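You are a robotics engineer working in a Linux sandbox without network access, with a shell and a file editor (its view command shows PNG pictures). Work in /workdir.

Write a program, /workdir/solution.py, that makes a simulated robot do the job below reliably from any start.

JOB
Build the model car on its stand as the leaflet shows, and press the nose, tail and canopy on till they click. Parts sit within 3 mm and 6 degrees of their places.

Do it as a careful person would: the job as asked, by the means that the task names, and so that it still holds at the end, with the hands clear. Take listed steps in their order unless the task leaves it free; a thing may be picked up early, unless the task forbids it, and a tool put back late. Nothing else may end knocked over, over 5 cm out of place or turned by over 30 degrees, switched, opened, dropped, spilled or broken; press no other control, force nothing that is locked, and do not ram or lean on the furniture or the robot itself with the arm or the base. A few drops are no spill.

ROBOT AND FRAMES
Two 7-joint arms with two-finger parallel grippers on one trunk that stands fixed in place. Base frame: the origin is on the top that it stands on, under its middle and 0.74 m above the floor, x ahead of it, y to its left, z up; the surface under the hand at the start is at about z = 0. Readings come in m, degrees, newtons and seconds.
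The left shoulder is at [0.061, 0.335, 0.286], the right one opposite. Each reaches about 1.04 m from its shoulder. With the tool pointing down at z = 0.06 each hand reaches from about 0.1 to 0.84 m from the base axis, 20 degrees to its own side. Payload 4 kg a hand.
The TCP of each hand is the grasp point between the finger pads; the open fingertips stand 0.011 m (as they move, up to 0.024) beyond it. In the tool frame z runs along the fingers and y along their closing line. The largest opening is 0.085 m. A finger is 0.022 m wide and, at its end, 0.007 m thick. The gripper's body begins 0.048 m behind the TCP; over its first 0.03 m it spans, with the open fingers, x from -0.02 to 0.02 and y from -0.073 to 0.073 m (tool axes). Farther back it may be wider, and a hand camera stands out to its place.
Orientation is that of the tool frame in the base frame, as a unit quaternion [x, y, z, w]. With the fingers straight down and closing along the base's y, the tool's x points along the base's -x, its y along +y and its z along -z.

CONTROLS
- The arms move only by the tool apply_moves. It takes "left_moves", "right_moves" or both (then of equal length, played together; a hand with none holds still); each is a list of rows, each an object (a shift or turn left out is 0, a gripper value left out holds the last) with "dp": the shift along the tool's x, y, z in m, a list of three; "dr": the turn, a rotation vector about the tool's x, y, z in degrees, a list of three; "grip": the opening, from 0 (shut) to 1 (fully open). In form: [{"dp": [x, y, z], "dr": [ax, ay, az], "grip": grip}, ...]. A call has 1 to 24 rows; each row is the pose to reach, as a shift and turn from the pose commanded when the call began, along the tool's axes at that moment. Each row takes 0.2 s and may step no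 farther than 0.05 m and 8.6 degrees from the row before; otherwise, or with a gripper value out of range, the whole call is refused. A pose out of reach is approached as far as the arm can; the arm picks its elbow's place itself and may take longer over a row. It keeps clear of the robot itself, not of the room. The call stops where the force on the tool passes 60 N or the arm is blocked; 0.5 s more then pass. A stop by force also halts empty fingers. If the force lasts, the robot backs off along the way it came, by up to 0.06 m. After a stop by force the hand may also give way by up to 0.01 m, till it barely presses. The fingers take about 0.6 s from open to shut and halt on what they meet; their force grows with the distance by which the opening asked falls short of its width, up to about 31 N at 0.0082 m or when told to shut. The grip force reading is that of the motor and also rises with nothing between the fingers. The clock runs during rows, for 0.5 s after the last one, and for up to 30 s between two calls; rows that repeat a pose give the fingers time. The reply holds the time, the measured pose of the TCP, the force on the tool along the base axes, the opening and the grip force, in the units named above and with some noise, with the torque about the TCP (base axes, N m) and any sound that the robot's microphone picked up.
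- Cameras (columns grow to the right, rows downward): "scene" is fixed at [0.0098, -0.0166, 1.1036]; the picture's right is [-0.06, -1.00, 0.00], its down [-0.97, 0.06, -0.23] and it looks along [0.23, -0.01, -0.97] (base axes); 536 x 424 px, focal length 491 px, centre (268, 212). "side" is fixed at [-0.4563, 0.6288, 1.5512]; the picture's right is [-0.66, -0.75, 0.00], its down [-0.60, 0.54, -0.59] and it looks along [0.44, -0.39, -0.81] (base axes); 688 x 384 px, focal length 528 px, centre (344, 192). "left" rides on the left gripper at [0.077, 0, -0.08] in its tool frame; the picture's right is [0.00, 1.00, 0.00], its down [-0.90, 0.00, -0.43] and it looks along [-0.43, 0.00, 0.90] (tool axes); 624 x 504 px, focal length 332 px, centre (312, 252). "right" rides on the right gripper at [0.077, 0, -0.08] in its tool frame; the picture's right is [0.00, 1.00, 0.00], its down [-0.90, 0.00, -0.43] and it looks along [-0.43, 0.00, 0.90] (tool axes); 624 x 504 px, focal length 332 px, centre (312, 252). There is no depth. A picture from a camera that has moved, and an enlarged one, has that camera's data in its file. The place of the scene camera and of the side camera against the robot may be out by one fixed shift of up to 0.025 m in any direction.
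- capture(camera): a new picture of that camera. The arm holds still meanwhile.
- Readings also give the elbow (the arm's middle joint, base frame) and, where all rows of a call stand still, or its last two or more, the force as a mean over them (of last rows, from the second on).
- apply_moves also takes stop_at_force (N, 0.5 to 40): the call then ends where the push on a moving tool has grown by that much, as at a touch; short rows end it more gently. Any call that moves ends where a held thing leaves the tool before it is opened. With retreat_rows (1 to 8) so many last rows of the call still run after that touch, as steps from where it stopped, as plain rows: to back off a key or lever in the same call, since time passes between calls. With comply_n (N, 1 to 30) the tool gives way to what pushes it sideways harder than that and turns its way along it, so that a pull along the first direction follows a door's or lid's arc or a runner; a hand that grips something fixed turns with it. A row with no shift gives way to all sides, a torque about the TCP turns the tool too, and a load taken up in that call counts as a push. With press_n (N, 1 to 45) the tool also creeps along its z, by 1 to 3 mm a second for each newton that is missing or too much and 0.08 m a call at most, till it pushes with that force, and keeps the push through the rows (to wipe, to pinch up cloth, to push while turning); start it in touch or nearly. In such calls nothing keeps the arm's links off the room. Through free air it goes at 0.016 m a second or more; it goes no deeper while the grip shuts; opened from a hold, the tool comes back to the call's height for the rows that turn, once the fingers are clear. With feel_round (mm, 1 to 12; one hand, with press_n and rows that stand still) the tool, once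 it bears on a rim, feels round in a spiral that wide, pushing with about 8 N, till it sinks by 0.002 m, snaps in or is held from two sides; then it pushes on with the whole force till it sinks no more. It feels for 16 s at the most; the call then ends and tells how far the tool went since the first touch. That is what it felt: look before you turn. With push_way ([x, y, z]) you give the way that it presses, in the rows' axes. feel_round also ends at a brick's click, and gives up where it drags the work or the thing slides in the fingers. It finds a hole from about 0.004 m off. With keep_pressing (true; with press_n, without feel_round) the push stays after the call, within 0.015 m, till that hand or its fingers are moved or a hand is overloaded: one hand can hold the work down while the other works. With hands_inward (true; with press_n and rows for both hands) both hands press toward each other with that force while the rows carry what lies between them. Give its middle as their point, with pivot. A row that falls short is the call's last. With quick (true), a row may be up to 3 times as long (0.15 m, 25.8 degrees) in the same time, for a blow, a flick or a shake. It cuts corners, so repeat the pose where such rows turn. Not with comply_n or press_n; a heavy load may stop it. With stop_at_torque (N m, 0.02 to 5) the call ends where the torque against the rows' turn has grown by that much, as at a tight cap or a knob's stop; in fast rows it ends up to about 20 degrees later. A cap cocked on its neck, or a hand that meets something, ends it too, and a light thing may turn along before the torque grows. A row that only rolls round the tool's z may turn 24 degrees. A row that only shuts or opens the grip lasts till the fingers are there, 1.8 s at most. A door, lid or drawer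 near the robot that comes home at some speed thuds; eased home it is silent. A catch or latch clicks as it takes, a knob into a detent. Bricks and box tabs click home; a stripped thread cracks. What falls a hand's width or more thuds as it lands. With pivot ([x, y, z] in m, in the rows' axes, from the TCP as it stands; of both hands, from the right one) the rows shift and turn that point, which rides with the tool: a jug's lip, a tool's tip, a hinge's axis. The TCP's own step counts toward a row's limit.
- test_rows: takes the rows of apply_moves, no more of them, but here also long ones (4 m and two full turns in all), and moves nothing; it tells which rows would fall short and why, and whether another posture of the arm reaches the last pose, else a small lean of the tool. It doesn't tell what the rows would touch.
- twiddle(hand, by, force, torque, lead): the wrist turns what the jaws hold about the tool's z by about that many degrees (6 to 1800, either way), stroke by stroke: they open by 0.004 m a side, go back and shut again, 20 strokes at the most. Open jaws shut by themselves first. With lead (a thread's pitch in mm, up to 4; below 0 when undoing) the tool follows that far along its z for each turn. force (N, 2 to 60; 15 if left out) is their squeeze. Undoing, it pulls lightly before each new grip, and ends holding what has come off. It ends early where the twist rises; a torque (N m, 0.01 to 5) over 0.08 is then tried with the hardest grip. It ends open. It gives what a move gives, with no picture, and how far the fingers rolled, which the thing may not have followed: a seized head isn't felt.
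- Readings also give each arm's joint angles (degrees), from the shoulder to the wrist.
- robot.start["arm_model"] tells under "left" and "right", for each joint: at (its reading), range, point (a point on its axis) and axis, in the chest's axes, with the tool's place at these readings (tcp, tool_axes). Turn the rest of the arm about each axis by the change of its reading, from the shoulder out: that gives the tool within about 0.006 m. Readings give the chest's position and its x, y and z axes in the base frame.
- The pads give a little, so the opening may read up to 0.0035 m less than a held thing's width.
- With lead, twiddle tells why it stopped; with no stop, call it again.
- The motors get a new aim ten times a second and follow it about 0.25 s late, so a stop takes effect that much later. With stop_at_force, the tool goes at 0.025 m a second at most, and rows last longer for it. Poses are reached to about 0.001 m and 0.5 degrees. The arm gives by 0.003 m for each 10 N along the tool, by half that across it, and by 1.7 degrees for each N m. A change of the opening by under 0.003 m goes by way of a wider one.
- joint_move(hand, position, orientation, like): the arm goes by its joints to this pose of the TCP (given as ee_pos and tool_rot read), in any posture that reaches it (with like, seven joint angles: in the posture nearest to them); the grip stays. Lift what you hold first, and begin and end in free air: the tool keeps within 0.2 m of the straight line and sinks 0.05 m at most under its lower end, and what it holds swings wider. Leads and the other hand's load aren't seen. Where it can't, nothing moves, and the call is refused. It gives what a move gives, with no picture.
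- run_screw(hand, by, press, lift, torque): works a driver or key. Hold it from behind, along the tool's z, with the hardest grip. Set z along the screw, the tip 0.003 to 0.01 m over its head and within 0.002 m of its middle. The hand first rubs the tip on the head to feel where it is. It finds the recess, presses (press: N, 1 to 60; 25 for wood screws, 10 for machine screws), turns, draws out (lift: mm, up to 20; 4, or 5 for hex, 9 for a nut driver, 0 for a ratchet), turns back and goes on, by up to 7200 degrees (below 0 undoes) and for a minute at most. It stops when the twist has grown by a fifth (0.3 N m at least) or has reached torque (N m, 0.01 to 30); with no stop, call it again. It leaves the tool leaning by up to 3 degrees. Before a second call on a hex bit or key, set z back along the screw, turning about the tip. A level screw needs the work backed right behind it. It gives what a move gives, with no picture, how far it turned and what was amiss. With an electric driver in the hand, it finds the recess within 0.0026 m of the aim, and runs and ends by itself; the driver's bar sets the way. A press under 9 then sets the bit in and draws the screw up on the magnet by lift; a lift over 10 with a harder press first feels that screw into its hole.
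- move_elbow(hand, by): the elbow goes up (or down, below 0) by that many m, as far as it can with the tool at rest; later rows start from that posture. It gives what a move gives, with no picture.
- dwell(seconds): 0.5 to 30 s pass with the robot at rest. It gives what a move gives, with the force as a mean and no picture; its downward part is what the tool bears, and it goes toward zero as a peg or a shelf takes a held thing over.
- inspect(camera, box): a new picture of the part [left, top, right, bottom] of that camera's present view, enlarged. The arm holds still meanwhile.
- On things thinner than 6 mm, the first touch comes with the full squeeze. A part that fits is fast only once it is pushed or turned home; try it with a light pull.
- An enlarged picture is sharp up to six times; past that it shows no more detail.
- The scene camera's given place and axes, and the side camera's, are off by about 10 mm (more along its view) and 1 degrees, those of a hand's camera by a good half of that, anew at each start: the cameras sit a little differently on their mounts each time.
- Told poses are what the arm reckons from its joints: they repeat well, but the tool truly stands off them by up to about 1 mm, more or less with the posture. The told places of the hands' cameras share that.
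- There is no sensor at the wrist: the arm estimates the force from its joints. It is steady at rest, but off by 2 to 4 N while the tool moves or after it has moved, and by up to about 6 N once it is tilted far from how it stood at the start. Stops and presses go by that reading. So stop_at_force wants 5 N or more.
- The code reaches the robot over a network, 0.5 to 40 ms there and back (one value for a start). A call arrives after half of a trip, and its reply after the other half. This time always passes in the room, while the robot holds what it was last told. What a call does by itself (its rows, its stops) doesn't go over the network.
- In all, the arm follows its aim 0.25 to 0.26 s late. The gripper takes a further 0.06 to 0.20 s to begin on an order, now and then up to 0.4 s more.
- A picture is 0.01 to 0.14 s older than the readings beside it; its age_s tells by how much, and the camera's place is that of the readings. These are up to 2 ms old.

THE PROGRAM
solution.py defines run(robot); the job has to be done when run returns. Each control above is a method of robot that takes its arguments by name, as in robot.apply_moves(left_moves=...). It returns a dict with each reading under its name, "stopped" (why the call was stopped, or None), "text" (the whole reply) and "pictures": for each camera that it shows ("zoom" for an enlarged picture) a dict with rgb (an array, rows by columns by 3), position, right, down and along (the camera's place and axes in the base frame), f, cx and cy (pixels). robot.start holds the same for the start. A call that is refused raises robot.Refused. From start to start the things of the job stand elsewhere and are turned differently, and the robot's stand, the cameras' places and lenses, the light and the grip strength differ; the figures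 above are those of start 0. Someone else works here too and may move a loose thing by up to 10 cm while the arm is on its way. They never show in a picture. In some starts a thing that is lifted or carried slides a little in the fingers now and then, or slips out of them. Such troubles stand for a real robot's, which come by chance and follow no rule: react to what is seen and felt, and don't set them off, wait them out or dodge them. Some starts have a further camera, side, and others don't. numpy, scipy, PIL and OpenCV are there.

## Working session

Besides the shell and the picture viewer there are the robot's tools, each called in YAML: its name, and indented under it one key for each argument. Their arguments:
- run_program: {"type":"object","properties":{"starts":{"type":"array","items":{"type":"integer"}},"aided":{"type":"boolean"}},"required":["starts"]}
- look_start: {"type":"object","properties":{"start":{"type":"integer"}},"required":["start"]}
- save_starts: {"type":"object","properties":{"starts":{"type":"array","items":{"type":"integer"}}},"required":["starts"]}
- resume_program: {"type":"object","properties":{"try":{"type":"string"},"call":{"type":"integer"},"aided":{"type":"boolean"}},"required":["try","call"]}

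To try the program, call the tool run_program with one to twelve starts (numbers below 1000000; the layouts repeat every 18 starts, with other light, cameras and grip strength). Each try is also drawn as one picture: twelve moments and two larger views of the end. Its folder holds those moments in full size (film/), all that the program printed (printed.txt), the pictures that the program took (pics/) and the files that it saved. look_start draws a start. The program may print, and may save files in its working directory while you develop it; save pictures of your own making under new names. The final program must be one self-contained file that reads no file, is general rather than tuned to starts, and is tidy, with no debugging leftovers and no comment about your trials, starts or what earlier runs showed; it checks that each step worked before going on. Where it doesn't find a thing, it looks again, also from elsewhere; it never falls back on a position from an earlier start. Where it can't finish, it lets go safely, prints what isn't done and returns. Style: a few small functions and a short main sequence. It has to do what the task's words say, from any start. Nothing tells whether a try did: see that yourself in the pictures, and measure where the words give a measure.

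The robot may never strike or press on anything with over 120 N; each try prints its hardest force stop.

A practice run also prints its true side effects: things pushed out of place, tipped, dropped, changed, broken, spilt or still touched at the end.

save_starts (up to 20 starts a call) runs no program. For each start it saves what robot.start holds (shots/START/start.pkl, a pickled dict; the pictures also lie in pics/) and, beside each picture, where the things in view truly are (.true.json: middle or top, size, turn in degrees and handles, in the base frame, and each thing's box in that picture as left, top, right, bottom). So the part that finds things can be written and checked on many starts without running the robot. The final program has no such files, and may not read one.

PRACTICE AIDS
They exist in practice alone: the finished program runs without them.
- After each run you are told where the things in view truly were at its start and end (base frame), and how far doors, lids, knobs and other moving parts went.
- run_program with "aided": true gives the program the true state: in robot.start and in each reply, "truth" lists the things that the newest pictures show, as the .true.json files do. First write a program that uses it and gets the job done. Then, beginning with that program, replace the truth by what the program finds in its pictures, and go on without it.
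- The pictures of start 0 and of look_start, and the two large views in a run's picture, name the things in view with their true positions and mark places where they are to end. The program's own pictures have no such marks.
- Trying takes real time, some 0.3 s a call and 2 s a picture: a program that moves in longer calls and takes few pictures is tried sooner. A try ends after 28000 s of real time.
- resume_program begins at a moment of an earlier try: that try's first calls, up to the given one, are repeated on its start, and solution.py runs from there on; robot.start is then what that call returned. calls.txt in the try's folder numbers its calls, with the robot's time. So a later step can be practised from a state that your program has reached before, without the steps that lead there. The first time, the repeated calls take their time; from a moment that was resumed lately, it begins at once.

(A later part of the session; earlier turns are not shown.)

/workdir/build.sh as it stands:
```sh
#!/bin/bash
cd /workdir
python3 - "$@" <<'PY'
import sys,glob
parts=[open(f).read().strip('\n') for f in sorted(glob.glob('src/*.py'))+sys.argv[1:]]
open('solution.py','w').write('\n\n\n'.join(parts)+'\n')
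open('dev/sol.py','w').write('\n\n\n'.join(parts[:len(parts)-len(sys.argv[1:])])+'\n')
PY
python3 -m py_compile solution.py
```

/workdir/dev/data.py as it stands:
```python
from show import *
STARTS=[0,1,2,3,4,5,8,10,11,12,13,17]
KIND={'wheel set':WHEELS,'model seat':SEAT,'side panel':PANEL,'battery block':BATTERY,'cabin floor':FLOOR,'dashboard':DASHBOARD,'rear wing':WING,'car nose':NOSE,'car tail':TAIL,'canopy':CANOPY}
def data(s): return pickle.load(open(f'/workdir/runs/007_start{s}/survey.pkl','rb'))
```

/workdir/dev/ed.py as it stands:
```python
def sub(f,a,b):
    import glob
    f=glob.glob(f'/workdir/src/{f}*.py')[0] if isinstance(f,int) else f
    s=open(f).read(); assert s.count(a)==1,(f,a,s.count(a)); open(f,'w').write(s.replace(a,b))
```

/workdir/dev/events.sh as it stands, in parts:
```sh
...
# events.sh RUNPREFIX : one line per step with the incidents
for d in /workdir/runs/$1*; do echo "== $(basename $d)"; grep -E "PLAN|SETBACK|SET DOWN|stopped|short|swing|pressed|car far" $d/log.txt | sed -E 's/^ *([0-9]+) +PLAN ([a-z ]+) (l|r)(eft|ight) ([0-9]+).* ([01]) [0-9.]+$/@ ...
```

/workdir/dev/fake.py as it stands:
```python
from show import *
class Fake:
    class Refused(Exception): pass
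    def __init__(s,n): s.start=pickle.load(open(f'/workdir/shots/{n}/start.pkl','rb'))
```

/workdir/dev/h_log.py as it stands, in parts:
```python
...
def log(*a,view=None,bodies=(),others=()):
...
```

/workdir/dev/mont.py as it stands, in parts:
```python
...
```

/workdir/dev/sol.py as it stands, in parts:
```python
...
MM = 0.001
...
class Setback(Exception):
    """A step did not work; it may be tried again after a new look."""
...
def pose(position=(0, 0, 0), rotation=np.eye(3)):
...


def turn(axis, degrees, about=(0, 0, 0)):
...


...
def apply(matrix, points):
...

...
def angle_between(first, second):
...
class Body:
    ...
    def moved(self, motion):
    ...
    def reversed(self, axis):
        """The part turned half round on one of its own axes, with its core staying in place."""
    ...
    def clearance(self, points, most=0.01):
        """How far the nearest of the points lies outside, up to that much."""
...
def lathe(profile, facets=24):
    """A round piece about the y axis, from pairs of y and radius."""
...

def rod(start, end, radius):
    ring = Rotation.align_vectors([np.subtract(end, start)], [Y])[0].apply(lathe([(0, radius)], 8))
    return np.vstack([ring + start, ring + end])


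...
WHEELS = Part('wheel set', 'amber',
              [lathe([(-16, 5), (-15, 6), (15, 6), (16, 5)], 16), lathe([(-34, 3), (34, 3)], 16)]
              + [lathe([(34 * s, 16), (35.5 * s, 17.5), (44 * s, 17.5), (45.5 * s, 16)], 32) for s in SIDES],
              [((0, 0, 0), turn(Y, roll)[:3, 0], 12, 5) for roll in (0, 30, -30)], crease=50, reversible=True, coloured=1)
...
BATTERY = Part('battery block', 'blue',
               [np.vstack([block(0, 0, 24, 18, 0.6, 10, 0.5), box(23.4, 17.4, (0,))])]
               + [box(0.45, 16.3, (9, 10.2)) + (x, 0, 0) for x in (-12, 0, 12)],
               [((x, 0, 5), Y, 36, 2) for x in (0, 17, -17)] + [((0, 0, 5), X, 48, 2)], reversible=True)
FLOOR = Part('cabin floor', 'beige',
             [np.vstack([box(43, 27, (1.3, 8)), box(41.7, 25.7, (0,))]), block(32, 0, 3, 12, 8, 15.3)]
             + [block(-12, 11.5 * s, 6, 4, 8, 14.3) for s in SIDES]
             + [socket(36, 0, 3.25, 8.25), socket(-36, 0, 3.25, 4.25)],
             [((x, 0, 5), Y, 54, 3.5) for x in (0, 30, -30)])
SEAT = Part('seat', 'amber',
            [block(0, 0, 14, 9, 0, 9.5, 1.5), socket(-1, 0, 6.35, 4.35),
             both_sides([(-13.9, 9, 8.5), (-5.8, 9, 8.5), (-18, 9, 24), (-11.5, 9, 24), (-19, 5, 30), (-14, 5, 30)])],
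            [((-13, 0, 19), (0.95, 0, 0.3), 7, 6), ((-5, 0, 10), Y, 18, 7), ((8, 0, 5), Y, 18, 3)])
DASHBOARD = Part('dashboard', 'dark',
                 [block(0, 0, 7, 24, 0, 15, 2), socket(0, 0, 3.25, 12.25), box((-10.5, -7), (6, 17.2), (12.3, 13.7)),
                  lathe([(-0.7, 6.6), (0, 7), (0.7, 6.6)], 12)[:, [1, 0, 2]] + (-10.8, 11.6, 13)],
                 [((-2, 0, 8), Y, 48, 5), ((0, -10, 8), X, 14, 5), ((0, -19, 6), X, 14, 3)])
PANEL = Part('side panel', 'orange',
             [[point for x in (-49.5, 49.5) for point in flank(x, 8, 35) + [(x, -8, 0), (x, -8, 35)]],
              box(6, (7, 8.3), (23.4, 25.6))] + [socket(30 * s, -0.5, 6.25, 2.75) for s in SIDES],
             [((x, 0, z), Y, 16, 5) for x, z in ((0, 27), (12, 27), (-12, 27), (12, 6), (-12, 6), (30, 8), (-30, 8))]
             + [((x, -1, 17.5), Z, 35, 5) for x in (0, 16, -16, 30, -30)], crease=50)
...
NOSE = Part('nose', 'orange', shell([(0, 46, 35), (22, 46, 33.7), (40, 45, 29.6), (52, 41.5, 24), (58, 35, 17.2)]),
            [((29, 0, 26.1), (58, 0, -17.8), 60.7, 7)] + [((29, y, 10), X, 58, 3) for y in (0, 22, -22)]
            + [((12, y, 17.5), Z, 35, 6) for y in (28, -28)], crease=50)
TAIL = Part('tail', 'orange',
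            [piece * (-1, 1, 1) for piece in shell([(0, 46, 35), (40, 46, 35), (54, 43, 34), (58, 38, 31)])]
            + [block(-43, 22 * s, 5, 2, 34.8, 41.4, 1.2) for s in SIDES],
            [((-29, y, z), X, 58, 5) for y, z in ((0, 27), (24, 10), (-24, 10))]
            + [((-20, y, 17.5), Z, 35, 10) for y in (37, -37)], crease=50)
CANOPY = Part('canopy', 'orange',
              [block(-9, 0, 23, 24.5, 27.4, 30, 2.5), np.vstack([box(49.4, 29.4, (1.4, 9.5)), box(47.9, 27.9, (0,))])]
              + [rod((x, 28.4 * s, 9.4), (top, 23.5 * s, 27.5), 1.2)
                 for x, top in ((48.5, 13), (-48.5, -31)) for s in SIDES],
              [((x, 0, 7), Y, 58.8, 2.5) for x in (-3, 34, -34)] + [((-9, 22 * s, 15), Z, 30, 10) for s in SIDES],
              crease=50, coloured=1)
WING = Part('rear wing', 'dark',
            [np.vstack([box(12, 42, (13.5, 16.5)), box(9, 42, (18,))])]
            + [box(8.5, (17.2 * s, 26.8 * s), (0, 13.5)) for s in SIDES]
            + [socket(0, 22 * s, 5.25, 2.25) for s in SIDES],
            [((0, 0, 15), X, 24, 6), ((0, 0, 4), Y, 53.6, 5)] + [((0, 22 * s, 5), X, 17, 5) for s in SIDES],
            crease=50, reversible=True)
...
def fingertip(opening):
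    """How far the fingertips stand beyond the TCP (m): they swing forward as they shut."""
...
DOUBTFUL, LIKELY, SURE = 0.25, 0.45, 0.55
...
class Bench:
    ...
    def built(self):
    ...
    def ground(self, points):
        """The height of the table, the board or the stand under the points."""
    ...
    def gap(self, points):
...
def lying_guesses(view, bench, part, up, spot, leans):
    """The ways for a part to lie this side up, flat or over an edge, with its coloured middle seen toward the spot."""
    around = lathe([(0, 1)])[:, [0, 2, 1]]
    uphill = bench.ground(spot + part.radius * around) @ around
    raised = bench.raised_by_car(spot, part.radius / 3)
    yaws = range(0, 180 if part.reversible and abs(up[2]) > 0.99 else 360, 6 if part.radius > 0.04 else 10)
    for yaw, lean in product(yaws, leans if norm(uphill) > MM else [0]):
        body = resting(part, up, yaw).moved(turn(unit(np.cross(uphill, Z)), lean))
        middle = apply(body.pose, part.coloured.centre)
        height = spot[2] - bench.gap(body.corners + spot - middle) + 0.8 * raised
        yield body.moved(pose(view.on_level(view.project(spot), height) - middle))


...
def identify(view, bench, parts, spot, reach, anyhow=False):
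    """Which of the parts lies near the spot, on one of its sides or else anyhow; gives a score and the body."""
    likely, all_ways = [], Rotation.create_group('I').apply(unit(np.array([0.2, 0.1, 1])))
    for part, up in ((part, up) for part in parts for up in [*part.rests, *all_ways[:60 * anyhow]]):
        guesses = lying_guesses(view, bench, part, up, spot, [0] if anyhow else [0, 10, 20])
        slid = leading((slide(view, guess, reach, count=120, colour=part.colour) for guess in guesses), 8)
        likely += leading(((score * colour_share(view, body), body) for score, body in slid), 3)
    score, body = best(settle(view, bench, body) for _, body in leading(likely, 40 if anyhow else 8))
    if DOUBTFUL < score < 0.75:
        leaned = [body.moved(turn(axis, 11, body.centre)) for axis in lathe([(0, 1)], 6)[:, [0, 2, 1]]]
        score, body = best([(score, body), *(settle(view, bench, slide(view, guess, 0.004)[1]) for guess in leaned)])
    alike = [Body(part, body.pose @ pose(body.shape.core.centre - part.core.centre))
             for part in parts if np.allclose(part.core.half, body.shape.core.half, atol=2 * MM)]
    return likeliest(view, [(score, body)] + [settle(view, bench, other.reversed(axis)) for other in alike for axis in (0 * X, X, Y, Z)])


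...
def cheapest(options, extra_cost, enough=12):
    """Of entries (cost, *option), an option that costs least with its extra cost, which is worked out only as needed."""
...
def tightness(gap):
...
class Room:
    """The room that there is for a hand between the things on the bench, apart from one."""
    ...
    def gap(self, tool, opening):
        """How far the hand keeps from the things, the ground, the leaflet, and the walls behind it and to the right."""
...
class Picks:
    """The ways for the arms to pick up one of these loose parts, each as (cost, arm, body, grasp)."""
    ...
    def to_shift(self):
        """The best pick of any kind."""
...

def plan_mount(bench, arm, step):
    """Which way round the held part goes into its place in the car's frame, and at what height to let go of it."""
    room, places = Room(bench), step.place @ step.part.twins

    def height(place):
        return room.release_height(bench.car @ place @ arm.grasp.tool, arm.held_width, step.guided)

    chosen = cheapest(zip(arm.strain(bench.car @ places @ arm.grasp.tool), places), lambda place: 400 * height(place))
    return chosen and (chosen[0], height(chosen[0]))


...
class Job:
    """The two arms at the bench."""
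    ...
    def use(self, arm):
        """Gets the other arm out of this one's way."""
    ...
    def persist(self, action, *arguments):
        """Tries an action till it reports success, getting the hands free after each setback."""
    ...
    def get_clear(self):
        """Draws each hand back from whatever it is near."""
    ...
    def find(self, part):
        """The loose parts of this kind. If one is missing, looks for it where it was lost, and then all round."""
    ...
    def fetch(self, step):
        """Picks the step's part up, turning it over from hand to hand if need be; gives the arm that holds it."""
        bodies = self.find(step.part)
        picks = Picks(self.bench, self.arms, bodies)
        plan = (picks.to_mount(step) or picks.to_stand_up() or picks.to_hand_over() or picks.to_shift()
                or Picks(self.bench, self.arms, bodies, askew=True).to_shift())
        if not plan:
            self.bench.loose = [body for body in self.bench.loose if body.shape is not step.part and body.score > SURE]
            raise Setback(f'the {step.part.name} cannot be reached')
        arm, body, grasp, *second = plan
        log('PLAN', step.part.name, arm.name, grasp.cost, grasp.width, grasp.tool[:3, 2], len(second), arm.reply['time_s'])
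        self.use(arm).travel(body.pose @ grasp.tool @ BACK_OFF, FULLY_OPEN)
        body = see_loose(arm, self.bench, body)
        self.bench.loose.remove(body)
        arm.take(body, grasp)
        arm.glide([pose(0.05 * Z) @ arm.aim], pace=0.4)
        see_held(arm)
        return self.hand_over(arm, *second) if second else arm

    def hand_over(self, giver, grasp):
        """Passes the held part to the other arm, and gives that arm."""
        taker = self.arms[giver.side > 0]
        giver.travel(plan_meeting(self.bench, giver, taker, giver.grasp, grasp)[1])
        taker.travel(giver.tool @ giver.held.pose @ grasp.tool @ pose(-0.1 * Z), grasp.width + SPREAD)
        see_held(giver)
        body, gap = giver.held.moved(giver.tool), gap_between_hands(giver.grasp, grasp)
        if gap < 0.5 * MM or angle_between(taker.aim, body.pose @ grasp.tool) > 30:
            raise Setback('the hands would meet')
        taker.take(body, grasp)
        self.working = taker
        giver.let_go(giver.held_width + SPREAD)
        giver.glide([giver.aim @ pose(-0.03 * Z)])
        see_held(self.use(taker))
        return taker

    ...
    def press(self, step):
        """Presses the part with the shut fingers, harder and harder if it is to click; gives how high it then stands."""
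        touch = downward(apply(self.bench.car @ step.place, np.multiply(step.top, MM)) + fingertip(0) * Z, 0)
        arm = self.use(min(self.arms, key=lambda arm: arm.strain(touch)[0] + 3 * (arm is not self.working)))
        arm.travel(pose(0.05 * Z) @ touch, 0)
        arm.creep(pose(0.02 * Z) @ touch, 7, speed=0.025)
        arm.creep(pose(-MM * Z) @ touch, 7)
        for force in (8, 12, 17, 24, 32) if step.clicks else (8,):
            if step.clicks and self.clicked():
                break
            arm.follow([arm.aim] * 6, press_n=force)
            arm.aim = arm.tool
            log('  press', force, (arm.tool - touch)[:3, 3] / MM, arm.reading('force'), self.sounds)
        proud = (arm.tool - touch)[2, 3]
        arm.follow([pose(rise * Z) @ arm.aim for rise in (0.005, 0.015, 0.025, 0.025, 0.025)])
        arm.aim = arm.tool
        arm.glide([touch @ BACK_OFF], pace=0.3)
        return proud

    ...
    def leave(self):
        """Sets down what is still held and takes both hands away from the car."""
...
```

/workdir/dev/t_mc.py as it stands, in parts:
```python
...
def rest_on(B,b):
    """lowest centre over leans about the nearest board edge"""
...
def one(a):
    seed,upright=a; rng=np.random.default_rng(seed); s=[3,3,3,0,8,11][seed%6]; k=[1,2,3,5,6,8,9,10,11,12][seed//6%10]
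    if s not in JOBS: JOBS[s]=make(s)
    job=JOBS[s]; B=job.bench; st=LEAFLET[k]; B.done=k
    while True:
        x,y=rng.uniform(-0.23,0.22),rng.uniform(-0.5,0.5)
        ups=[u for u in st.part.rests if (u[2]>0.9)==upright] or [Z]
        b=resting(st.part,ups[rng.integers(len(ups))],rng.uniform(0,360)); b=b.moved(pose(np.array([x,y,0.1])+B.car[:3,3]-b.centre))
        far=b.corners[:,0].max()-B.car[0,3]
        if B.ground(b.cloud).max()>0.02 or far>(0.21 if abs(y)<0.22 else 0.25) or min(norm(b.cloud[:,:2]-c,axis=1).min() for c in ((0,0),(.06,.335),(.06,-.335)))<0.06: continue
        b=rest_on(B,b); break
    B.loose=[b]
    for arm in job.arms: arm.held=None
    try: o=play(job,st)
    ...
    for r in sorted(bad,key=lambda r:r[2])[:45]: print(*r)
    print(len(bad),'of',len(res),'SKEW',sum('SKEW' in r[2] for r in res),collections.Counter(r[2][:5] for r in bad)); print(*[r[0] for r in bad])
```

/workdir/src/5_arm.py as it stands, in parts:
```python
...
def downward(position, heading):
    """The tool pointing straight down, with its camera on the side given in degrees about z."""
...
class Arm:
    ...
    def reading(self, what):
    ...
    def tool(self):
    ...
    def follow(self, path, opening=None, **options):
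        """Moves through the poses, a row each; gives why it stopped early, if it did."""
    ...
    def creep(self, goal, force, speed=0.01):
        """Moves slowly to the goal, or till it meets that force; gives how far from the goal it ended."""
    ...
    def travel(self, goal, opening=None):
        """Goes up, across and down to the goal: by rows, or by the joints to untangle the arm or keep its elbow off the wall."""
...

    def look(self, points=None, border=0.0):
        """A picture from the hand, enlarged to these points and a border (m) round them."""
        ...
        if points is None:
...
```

```bash
cd /workdir && PYTHONPATH=dev python3 - <<'E'
from ed import sub
sub(2,"[((x, 0, 5), Y, 54, 3.5) for x in (0, 30, -30)])","[((x, 0, 5), Y, 54, 3.5) for x in (0, 30, -30)] + [((-12, 0, 11), Y, 31, 2), ((8.5, 0, 11), X, 53, 2)])")
sub(7,'''def plan_mount(''','''def plan_drag(bench, arms, body):
    """An arm, its pose with the shut fingertips on top of a part, and a shift after which the part can be picked up."""
    room, cloud = Room(bench), body.cloud
    top = cloud[(cloud[:, 2] - 2 * norm((cloud - body.centre)[:, :2], axis=1)).argmax()]
    touches = np.array([downward(top, heading) @ turn(Y, lean) @ pose(-fingertip(0) * Z)
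                        for heading in range(0, 360, 30) for lean in (0, 30)])
    shifts = [length * way for length in (0.03, 0.06, 0.1) for way in compass(12)]
    for shift in sorted(shifts, key=lambda shift: 0.2 * norm(shift) - body.moved(pose(shift)).clearance(room.points, 0.03)):
        path = [pose(share * shift) for share in (0, 0.1, 0.25, 0.5, 0.75, 1)]
        gaps = [min(bench.gap(apply(at, cloud)), body.moved(at).clearance(room.points)) for at in path]
        if min(gaps) > min(gaps[0], 0) - MM and Picks(bench, arms, [body.moved(path[-1])]).to_shift():
            options = [(strain, arm, touch) for arm in arms
                       for strain, touch in zip(arm.strain(touches) + arm.strain(path[-1] @ touches), touches)]
            if chosen := cheapest(options, lambda _, touch: tightness(min(room.gap(at @ touch, 0) for at in path))):
                return *chosen, shift
    return None


def plan_mount(''')
sub(2,'''def rod(start''','''def compass(count):
    """So many level directions, all round."""
    return lathe([(0, 1)], count)[:, [0, 2, 1]]


def rod(start''')
sub(4,"around = lathe([(0, 1)])[:, [0, 2, 1]]","around = compass(24)")
sub(4,"lathe([(0, 1)], 6)[:, [0, 2, 1]]","compass(6)")
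sub(8,'''body.score > SURE]
            raise Setback(f'the {step.part.name} cannot be reached')''','''body.score > SURE]
            self.drag(bodies[0])
            raise Setback(f'the {step.part.name} cannot be gripped where it lies')''')
sub(8,'''    def hand_over(self''','''    def drag(self, body):
        """Draws a part to where there is more room, under the shut fingertips."""
        if plan := plan_drag(self.bench, self.arms, body):
            arm, touch, shift = plan
            log('DRAG', arm.name, body.shape.name, body.centre, shift, touch[:3, 2])
            self.use(arm).touch(touch)
            arm.follow([pose(share * shift) @ arm.aim for share in np.linspace(0, 1, 16)], press_n=7)
            log('  dragged', (arm.tool - touch)[:3, 3] / MM, arm.reading('force'))
            arm.lift_off()

    def hand_over(self''')
sub(8,'''        arm.travel(pose(0.05 * Z) @ touch, 0)
        arm.creep(pose(0.02 * Z) @ touch, 7, speed=0.025)
        arm.creep(pose(-MM * Z) @ touch, 7)
''','''        arm.touch(touch)
''')
sub(8,'''        arm.follow([pose(rise * Z) @ arm.aim for rise in (0.005, 0.015, 0.025, 0.025, 0.025)])
        arm.aim = arm.tool
''','''        arm.lift_off()
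''')
sub(5,'''    def look(self''','''    def touch(self, tool):
        """Comes down with shut fingers till they touch something, which they should at this pose."""
        self.travel(pose(0.05 * Z) @ tool, 0)
        self.creep(pose(0.02 * Z) @ tool, 7, speed=0.025)
        self.creep(pose(-MM * Z) @ tool, 7)

    def lift_off(self):
        """Rises from what the fingers have been pressing."""
        self.aim = self.tool
        self.follow([pose(rise * Z) @ self.aim for rise in (0.005, 0.015, 0.025, 0.025, 0.025)])
        self.aim = self.tool

    def look(self''')
E
cat > dev/h_drag.py <<'E'
def run(robot):
    job = Job(robot)
    for arm in reversed(job.arms):
        job.persist(job.get_ready, arm)
    for part in (FLOOR, CANOPY, NOSE, TAIL, BATTERY, WING, DASHBOARD, SEAT, PANEL, WHEELS):
        body = job.find(part)[0]
        job.bench.loose.remove(body)
        try:
            job.drag(body)
            job.get_clear(); job.lost_at = job.working.tool[:3, 3]
            new = min(job.find(part), key=lambda b: norm(b.centre - body.centre))
            log('  RESULT', (new.centre - body.centre) / MM, angle_between(new.pose, body.pose), body.pose[2, :3], new.pose[2, :3])
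        except Setback as e:
            log('SETBACK', e); job.get_clear()
    job.leave()
E
./build.sh dev/h_log.py dev/h_drag.py; cd dev; python3 -c "
from show import *
import collections
print(collections.Counter(round(g.width*1000) for g in FLOOR.grasps), sorted((round(g.cost,1),round(g.width*1000)) for g in FLOOR.grasps if g.width<0.0535)[::2])"
```

```text
Counter({54: 716, 31: 4}) [(np.float64(9.0), 31), (np.float64(9.6), 31)]
```

run_program:
  starts: [2,11]
  aided: true

```text
start 2: the program ran to its end; ended at 443 s after 172 calls; force stops 0; side effects: none; picture: runs/020_start2/film.png
truly, at the start (base frame, m): wheel set middle [0.428, 0.521, 0.024], turned -165.0 degrees; model seat middle [0.478, 0.384, 0.027], turned 168.0 degrees; side panel middle [0.472, 0.156, 0.03], turned 76.0 degrees; wheel set middle [0.301, 0.402, 0.03], turned 6.0 degrees; model seat middle [0.166, 0.288, 0.014], turned 13.0 degrees; side panel middle [0.167, 0.001, 0.018], turned 106.0 degrees; battery block middle [0.327, 0.549, 0.005], turned 128.0 degrees; cabin floor middle [0.153, 0.404, 0.008], turned 103.0 degrees; dashboard middle [0.164, 0.183, 0.01], turned -93.0 degrees; rear wing middle [0.332, -0.21, 0.021], turned -160.0 degrees; car nose middle [0.227, -0.123, 0.03], turned 178.0 degrees; car tail middle [0.454, -0.151, 0.033], turned 39.0 degrees; canopy middle [0.208, -0.236, 0.027], turned 162.0 degrees; car leaflet middle [0.627, 0.113, 0.133], turned -89.0 degrees; chassis stand middle [0.305, 0.105, 0.04], turned -90.0 degrees; coupe board middle [0.345, 0.105, 0.008], turned -90.0 degrees
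truly, at the end (base frame, m): wheel set middle [0.43, 0.522, 0.024], turned -167.0 degrees; model seat middle [0.506, 0.38, 0.02], turned 0.0 degrees; side panel middle [0.442, 0.156, 0.02], turned 77.0 degrees; wheel set middle [0.315, 0.426, 0.029], turned 6.0 degrees; model seat middle [0.166, 0.288, 0.014], turned 13.0 degrees; side panel middle [0.167, 0.001, 0.018], turned 106.0 degrees; battery block middle [0.327, 0.579, 0.005], turned 128.0 degrees; cabin floor middle [0.132, 0.417, 0.008], turned 103.0 degrees; dashboard middle [0.138, 0.199, 0.01], turned -93.0 degrees; rear wing middle [0.36, -0.21, 0.021], turned -161.0 degrees; car nose middle [0.252, -0.109, 0.03], turned 178.0 degrees; car tail middle [0.403, -0.122, 0.033], turned 40.0 degrees; canopy middle [0.18, -0.235, 0.024], turned 161.0 degrees; green t-shirt middle [0.627, 0.479, 0.046], its own corners (two of the hem, then the upper outer ends) [[0.725, 0.436, 0.002], [0.693, 0.455, 0.002], [0.724, 0.519, 0.031], [0.723, 0.505, 0.004]], the middle of its top edge [0.568, 0.5, 0.079], 13% lying open; orange t-shirt middle [0.615, -0.252, 0.044], its own corners (two of the hem, then the upper outer ends) [[0.521, -0.26, 0.003], [0.625, -0.233, 0.002], [0.534, -0.381, 0.012], [0.546, -0.193, 0.001]], the middle of its top edge [0.725, -0.284, 0.004], 12% lying open

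start 11: the program ran to its end; ended at 380 s after 161 calls; force stops 0; side effects: none; picture: runs/020_start11/film.png
truly, at the start (base frame, m): wheel set middle [0.452, 0.183, 0.03], turned 68.0 degrees; model seat middle [0.214, 0.433, 0.009], turned -172.0 degrees; side panel middle [0.219, 0.175, 0.03], turned -176.0 degrees; wheel set middle [0.44, 0.258, 0.03], turned 95.0 degrees; model seat middle [0.21, -0.025, 0.027], turned 148.0 degrees; side panel middle [0.432, -0.103, 0.03], turned -30.0 degrees; battery block middle [0.339, 0.317, 0.017], turned 117.0 degrees; cabin floor middle [0.38, 0.456, 0.008], turned 96.0 degrees; dashboard middle [0.201, 0.357, 0.022], turned -34.0 degrees; rear wing middle [0.464, -0.33, 0.021], turned -113.0 degrees; car nose middle [0.16, -0.177, 0.025], turned -49.0 degrees; car tail middle [0.344, -0.328, 0.033], turned 75.0 degrees; canopy middle [0.187, -0.345, 0.025], turned -80.0 degrees; car leaflet middle [0.62, 0.005, 0.133], turned -90.0 degrees; chassis stand middle [0.305, 0.005, 0.04], turned -90.0 degrees; coupe board middle [0.345, 0.005, 0.008], turned -90.0 degrees
truly, at the end (base frame, m): wheel set middle [0.391, 0.18, 0.029], turned 68.0 degrees; model seat middle [0.214, 0.433, 0.009], turned -172.0 degrees; side panel middle [0.219, 0.175, 0.03], turned -176.0 degrees; wheel set middle [0.44, 0.261, 0.029], turned 95.0 degrees; model seat middle [0.201, -0.024, 0.027], turned 147.0 degrees; side panel middle [0.432, -0.132, 0.03], turned -30.0 degrees; battery block middle [0.313, 0.332, 0.017], turned 117.0 degrees; cabin floor middle [0.382, 0.478, 0.008], turned 96.0 degrees; dashboard middle [0.182, 0.375, 0.017], turned -40.0 degrees; rear wing middle [0.437, -0.345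, 0.021], turned -113.0 degrees; car nose middle [0.124, -0.163, 0.018], turned -49.0 degrees; car tail middle [0.345, -0.299, 0.033], turned 76.0 degrees; canopy middle [0.18, -0.324, 0.023], turned -77.0 degrees; orange t-shirt middle [0.615, -0.352, 0.044], its own corners (two of the hem, then the upper outer ends) [[0.521, -0.36, 0.003], [0.626, -0.333, 0.002], [0.534, -0.481, 0.012], [0.546, -0.292, 0.001]], the middle of its top edge [0.725, -0.384, 0.004], 12% lying open; green t-shirt middle [0.626, 0.379, 0.046], its own corners (two of the hem, then the upper outer ends) [[0.725, 0.337, 0.002], [0.693, 0.355, 0.002], [0.723, 0.419, 0.031], [0.722, 0.405, 0.004]], the middle of its top edge [0.568, 0.401, 0.079], 13% lying open
```

```bash
cd /workdir && ./build.sh dev/h_log.py; grep -hE "DRAG|dragged|RESULT|SETBACK" runs/020*/log.txt | sed -E 's/^ *[0-9]+ +//; s/ +/ /g; s/(\.[0-9]{2})[0-9]+/\1/g' | awk '/DRAG/{printf "\n%s %s", $3,$4} /dragged/{sub(/.*\] \[/,"F["); printf " %s",$0} /RESULT/{sub(/\].*/,"]"); printf " %s",$0} /SETBACK/{printf " %s",$0}' | cut -c1-110; echo; cat dev/t_plan.py
```

```text
cabin floor F[-2. -1.1 6.1] RESULT [ 2.06 21.54 0. ]
canopy [ F[-2.7 -6.7 10.9] RESULT [-7.54 20.78 -1.56]
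nose [ F[3.4 1.4 4.8] RESULT [-36.53 14.55 -7.14]
tail [ F[-0.2 -4.2 10.9] RESULT [ 0.13 29.04 0. ]
battery block F[-0.1 0.2 7.8] RESULT [-26.53 14.61 -0. ]
rear wing F[4. 1.3 7.7] RESULT [-27.28 -16.47 0.54]
dashboard [0.2 F[ 1.7 -2.1 0.7] RESULT [-18.85 17.21 -4.63]
seat [ F[-0.5 0.6 -1.1] RESULT [-9.50 0.41 -0. ]
side panel F[1.8 3.8 7.3] RESULT [ 0.61 -28.31 -0. ]
wheel set F[ 3.3 -0.5 6.1] RESULT [-61.42 -2.87 -0. ]
cabin floor F[ 3. -1.8 5.7] RESULT [-20.59 12.48 -0. ]
canopy [ F[ 1.8 0.4 -0.5] RESULT [-28.01 0.28 -2.33]
nose [ F[-2.6 -2.6 7.7] RESULT [25.07 13.49 0. ]
tail [ F[ 2.6 -2.7 5.8] RESULT [-51.49 29.38 0. ]
battery block F[ 1.6 -2.9 8. ] RESULT [-0.72 29.04 -0. ]
rear wing F[-2.9 0.2 6.7] RESULT [27.54 -0.39 1.67]
dashboard [0.16 F[ 2.6 -2.9 3.9] RESULT [-26.01 15.61 -0. ]
seat [0.47 F[ 0.6 -0.1 -0.8] RESULT [28.18 -4.59 -3.85]
side panel F[0.6 1.1 6.2] RESULT [-31.05 -0.17 -9.7 ]
wheel set F[ 0.3 -1.6 6.8] RESULT [14.69 23.12 -0. ]

from fake import *
from data import *
import time
def make(s):
    job=Job(Fake(s)); d=data(s); job.bench=Bench(d['views'][0]['car'])
    for r in pickle.load(open('/workdir/dev/close.pkl','rb')):
        if r[0]==s and job.bench.missing(KIND[r[1]['name']]) and all(norm(b.pose[:3,3]-r[3][:3,3])>.01 for b in job.bench.loose): job.bench.loose.append(Body(KIND[r[1]['name']],r[3]))
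    return job
def tilt(g): return round(np.degrees(np.arccos(np.clip(-g.tool[2,2],-1,1))))
def play(job,step):
    B=job.bench; out=step.part.name[:5]+':'
    for k in range(4):
        picks=Picks(B,job.arms,[b for b in B.loose if b.shape is step.part])
        for nm,f in (('',lambda:picks.to_mount(step)),('UP',picks.to_stand_up),('HAND',picks.to_hand_over),('SHIFT',picks.to_shift),('SKEW',lambda:Picks(B,job.arms,list(picks.rooms),True).to_shift())):
            plan=f()
            if plan: break
        else: return out+'NONE!!'
        arm,body,g,*sec=plan; out+=f'{nm}{arm.name[0]}{tilt(g)}/{g.cost:.0f}'
        B.loose.remove(body)
        if sec: arm=job.arms[arm.side>0]; g=sec[0]; out+=f'>{tilt(g)}/{g.cost:.0f}'
        arm.held=Body(step.part,inv(g.tool)); arm.held_width=g.width
        m=plan_mount(B,arm,step)
        if m: arm.held=None; return out+f' h{m[1]/MM:g}'
        b=plan_set_down(B,job.arms,arm); B.loose.append(b); arm.held=None; out+=f' down{b.pose[2,2]:.0f} '
    return out+'LOOP!!'
if __name__=='__main__':
  print({n:len(p.grasps) for n,p in KIND.items()})
  for s in map(int,sys.argv[1:]):
    job=make(s); t=time.time(); out=[]
    for step in LEAFLET:
        out.append(play(job,step)); job.bench.done+=1
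    print(s,'%.0fs'%(time.time()-t),' | '.join(out),flush=True)
```

```bash
cd /workdir/dev && python3 - <<'E'
from ed import sub
sub('t_plan.py',"        else: return out+'NONE!!'\n","""        else:
            b=list(picks.rooms)[0]; B.loose.remove(b); d=plan_drag(B,job.arms,b)
            if not d: return out+'NONE!!'
            B.loose.append(b.moved(pose(d[2]))); out+='DRAG '; continue
""")
sub('t_plan.py',"for k in range(4):","for k in range(5):")
sub('t_mc.py',"        ups=[u","        if NEAR: x,y=rng.uniform(-0.12,0.12),rng.uniform(-0.18,0.18)\n        ups=[u")
sub('t_mc.py',"if B.ground(b.cloud).max()>0.02 or far","if B.ground(b.cloud).max()>0.02 and not NEAR or far")
sub('t_mc.py',"        b=rest_on(B,b); break","        b=rest_on(B,b)\n        if b.clearance(B.built.cloud)>-1e-3: break")
sub('t_mc.py',"JOBS={}","JOBS={}; NEAR=os.environ.get('NEAR')")
sub('t_mc.py',"'SKEW',sum(","'DRAG',sum('DRAG' in r[2] for r in res),'SKEW',sum(")
sub('t_mc.py',"[:45]","[:16]")
E
export OMP_NUM_THREADS=1; time NEAR=1 timeout 560 python3 t_mc.py up 180
```

```text
0 of 180 DRAG 1 SKEW 1 Counter()

real	0m52.925s
user	1m42.867s
sys	0m0.658s
```

```bash
cd /workdir/dev && export OMP_NUM_THREADS=1; (NEAR=1 python3 t_mc.py other 300; python3 t_mc.py up 400; python3 t_mc.py other 300) 2>&1 | cut -c1-150
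```

```text
Still running in the background as job /tmp/bash_jobs.1000/46862721d4c7 (pid 8698).
```

```bash
cat /tmp/bash_jobs.1000/46862721d4c7/stdout
```

```text
160 8 nose:UPr60/5 down0 UPr60/4 down0 UPr60/4 down0 UPr60/4 down0 UPr60/4 down0 LOOP!! 0.11 -0.14 [-0.05  1.    0.01] -19
54 3 rear :NONE!! -0.1 0.03 [ 0.93 -0.33  0.16] 139
58 8 rear :NONE!! 0.01 0.15 [0.97 0.   0.25] 106
296 3 rear :NONE!! -0.09 0.02 [-0.97  0.    0.25] 146
298 8 rear :NONE!! -0.01 0.16 [0.86 0.21 0.46] 110
299 11 rear :NONE!! -0.11 0.08 [ 0.95 -0.17  0.26] 128
260 3 seat:NONE!! 0.05 -0.15 [-0.39 -0.68 -0.62] 172
201 0 seat:SKEWl146/8 down-1 SKEWl146/8 down-1 SKEWl146/8 down-1 SKEWl146/8 down-1 SKEWl146/8 down-1 LOOP!! 0.09 0.16 [-0.39 -0.68 -0.62] -31
258 3 seat:SKEWl152/8 down-1 SKEWl146/8 down-1 SKEWl146/8 down-1 SKEWl146/8 down-1 SKEWl146/8 down-1 LOOP!! 0.06 -0.14 [-0.19  0.81 -0.55] 122
138 3 seat:SKEWl156/10 down-1 SKEWr146/8 down-1 SKEWr146/8 down-1 SKEWr146/8 down-1 SKEWr146/8 down-1 LOOP!! 0.01 0.16 [-0.39  0.68 -0.62] 20
139 3 seat:SKEWr133/9 down-1 SKEWl146/8 down-1 SKEWl146/8 down-1 SKEWl146/8 down-1 SKEWl146/8 down-1 LOOP!! -0.09 -0.15 [-0.39  0.68 -0.62] -162
261 0 seat:SKEWr146/8 down-1 SKEWr146/8 down-1 SKEWr146/8 down-1 SKEWr146/8 down-1 SKEWr146/8 down-1 LOOP!! 0.09 -0.11 [-0.39 -0.68 -0.62] 62
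262 8 seat:SKEWr146/8 down-1 SKEWr146/8 down-1 SKEWr146/8 down-1 SKEWr146/8 down-1 SKEWr146/8 down-1 LOOP!! 0.09 0.11 [-0.39  0.68 -0.62] -177
199 3 seat:SKEWr152/8 down-1 SKEWl146/8 down-1 SKEWl146/8 down-1 SKEWl146/8 down-1 SKEWl146/8 down-1 LOOP!! -0.1 -0.13 [-0.39 -0.68 -0.62] 146
14 of 300 DRAG 18 SKEW 12 Counter({'seat:': 8, 'rear ': 5, 'nose:': 1})
54 58 138 139 160 199 201 258 260 261 262 296 298 299
136 8 cabin:NONE!! -0.17 -0.43 [0. 0. 1.] 42
97 3 nose:NONE!! -0.22 -0.45 [0. 0. 1.] 126
2 of 400 DRAG 2 SKEW 5 Counter({'nose:': 1, 'cabin': 1})
97 136
136 8 cabin:NONE!! -0.17 -0.43 [ 0.02  0.   -1.  ] -139
54 3 rear :NONE!! -0.13 0.02 [-0.93  0.19  0.33] -37
56 3 rear :NONE!! 0.1 -0.48 [0.97 0.   0.25] 175
119 11 rear :NONE!! 0.2 0.23 [-0.88  0.18  0.44] 159
237 0 rear :NONE!! -0.02 -0.42 [ 0.92 -0.23  0.32] -128
239 11 rear :NONE!! 0.17 -0.25 [0.97 0.   0.25] 40
295 3 rear :NONE!! -0.17 -0.44 [0.97 0.   0.25] -121
299 11 rear :NONE!! -0.15 0.5 [-0.97  0.    0.25] 75
80 3 seat:NONE!! 0.1 -0.48 [-0.39 -0.68 -0.62] 1
140 3 seat:SHIFTr150/11 down-1 SKEWr146/8 down-1 SKEWr146/8 down-1 SKEWr146/8 down-1 SKEWr146/8 down-1 LOOP!! -0.13 -0.33 [-0.36 -0.69 -0.63] -177
258 3 seat:SKEWl133/9 down-1 SKEWl146/8 down-1 SKEWl146/8 down-1 SKEWl146/8 down-1 SKEWl146/8 down-1 LOOP!! -0.07 0.38 [-0.39  0.68 -0.62] -152
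18 3 seat:SKEWl146/8 down-1 SKEWl146/8 down-1 SKEWl146/8 down-1 SKEWl146/8 down-1 SKEWl146/8 down-1 LOOP!! -0.05 0.22 [-0.39  0.68 -0.62] -163
261 0 seat:SKEWl146/8 down-1 SKEWl146/8 down-1 SKEWl146/8 down-1 SKEWl146/8 down-1 SKEWl146/8 down-1 LOOP!! 0.11 0.27 [-0.39  0.68 -0.62] -72
202 8 seat:SKEWl152/10 down-1 SKEWl152/8 down-1 SKEWl152/8 down-1 SKEWl152/8 down-1 SKEWl152/8 down-1 LOOP!! -0.09 -0.06 [-0.39 -0.68 -0.62] -11
198 3 seat:SKEWl152/8 down-1 SKEWl152/8 down-1 SKEWl152/8 down-1 SKEWl152/8 down-1 SKEWl152/8 down-1 LOOP!! 0.13 0.32 [-0.39 -0.68 -0.62] -9
82 8 seat:SKEWl152/8 down-1 SKEWr146/8 down-1 SKEWr146/8 down-1 SKEWr146/8 down-1 SKEWr146/8 down-1 LOOP!! 0.22 0.35 [-0.39  0.68 -0.62] 160
20 of 300 DRAG 10 SKEW 16 Counter({'seat:': 12, 'rear ': 7, 'cabin': 1})
18 22 54 56 79 80 82 119 136 140 198 201 202 203 237 239 258 261 295 299
```

```bash
cd /workdir && ls && wc -l src/* && cat build.sh
```

```text
__pycache__
build.sh
dev
pics
runs
shots
solution.py
src
src_013
src_014
src_015
src_016
src_018
src_019
src_old
start0
v
  193 src/1_geometry.py
  223 src/2_models.py
  194 src/3_vision.py
  156 src/4_search.py
  244 src/5_arm.py
  162 src/6_look.py
  198 src/7_plan.py
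  254 src/8_job.py
 1624 total
#!/bin/bash
cd /workdir
python3 - "$@" <<'PY'
import sys,glob
parts=[open(f).read().strip('\n') for f in sorted(glob.glob('src/*.py'))+sys.argv[1:]]
open('solution.py','w').write('\n\n\n'.join(parts)+'\n')
open('dev/sol.py','w').write('\n\n\n'.join(parts[:len(parts)-len(sys.argv[1:])])+'\n')
PY
python3 -m py_compile solution.py
```

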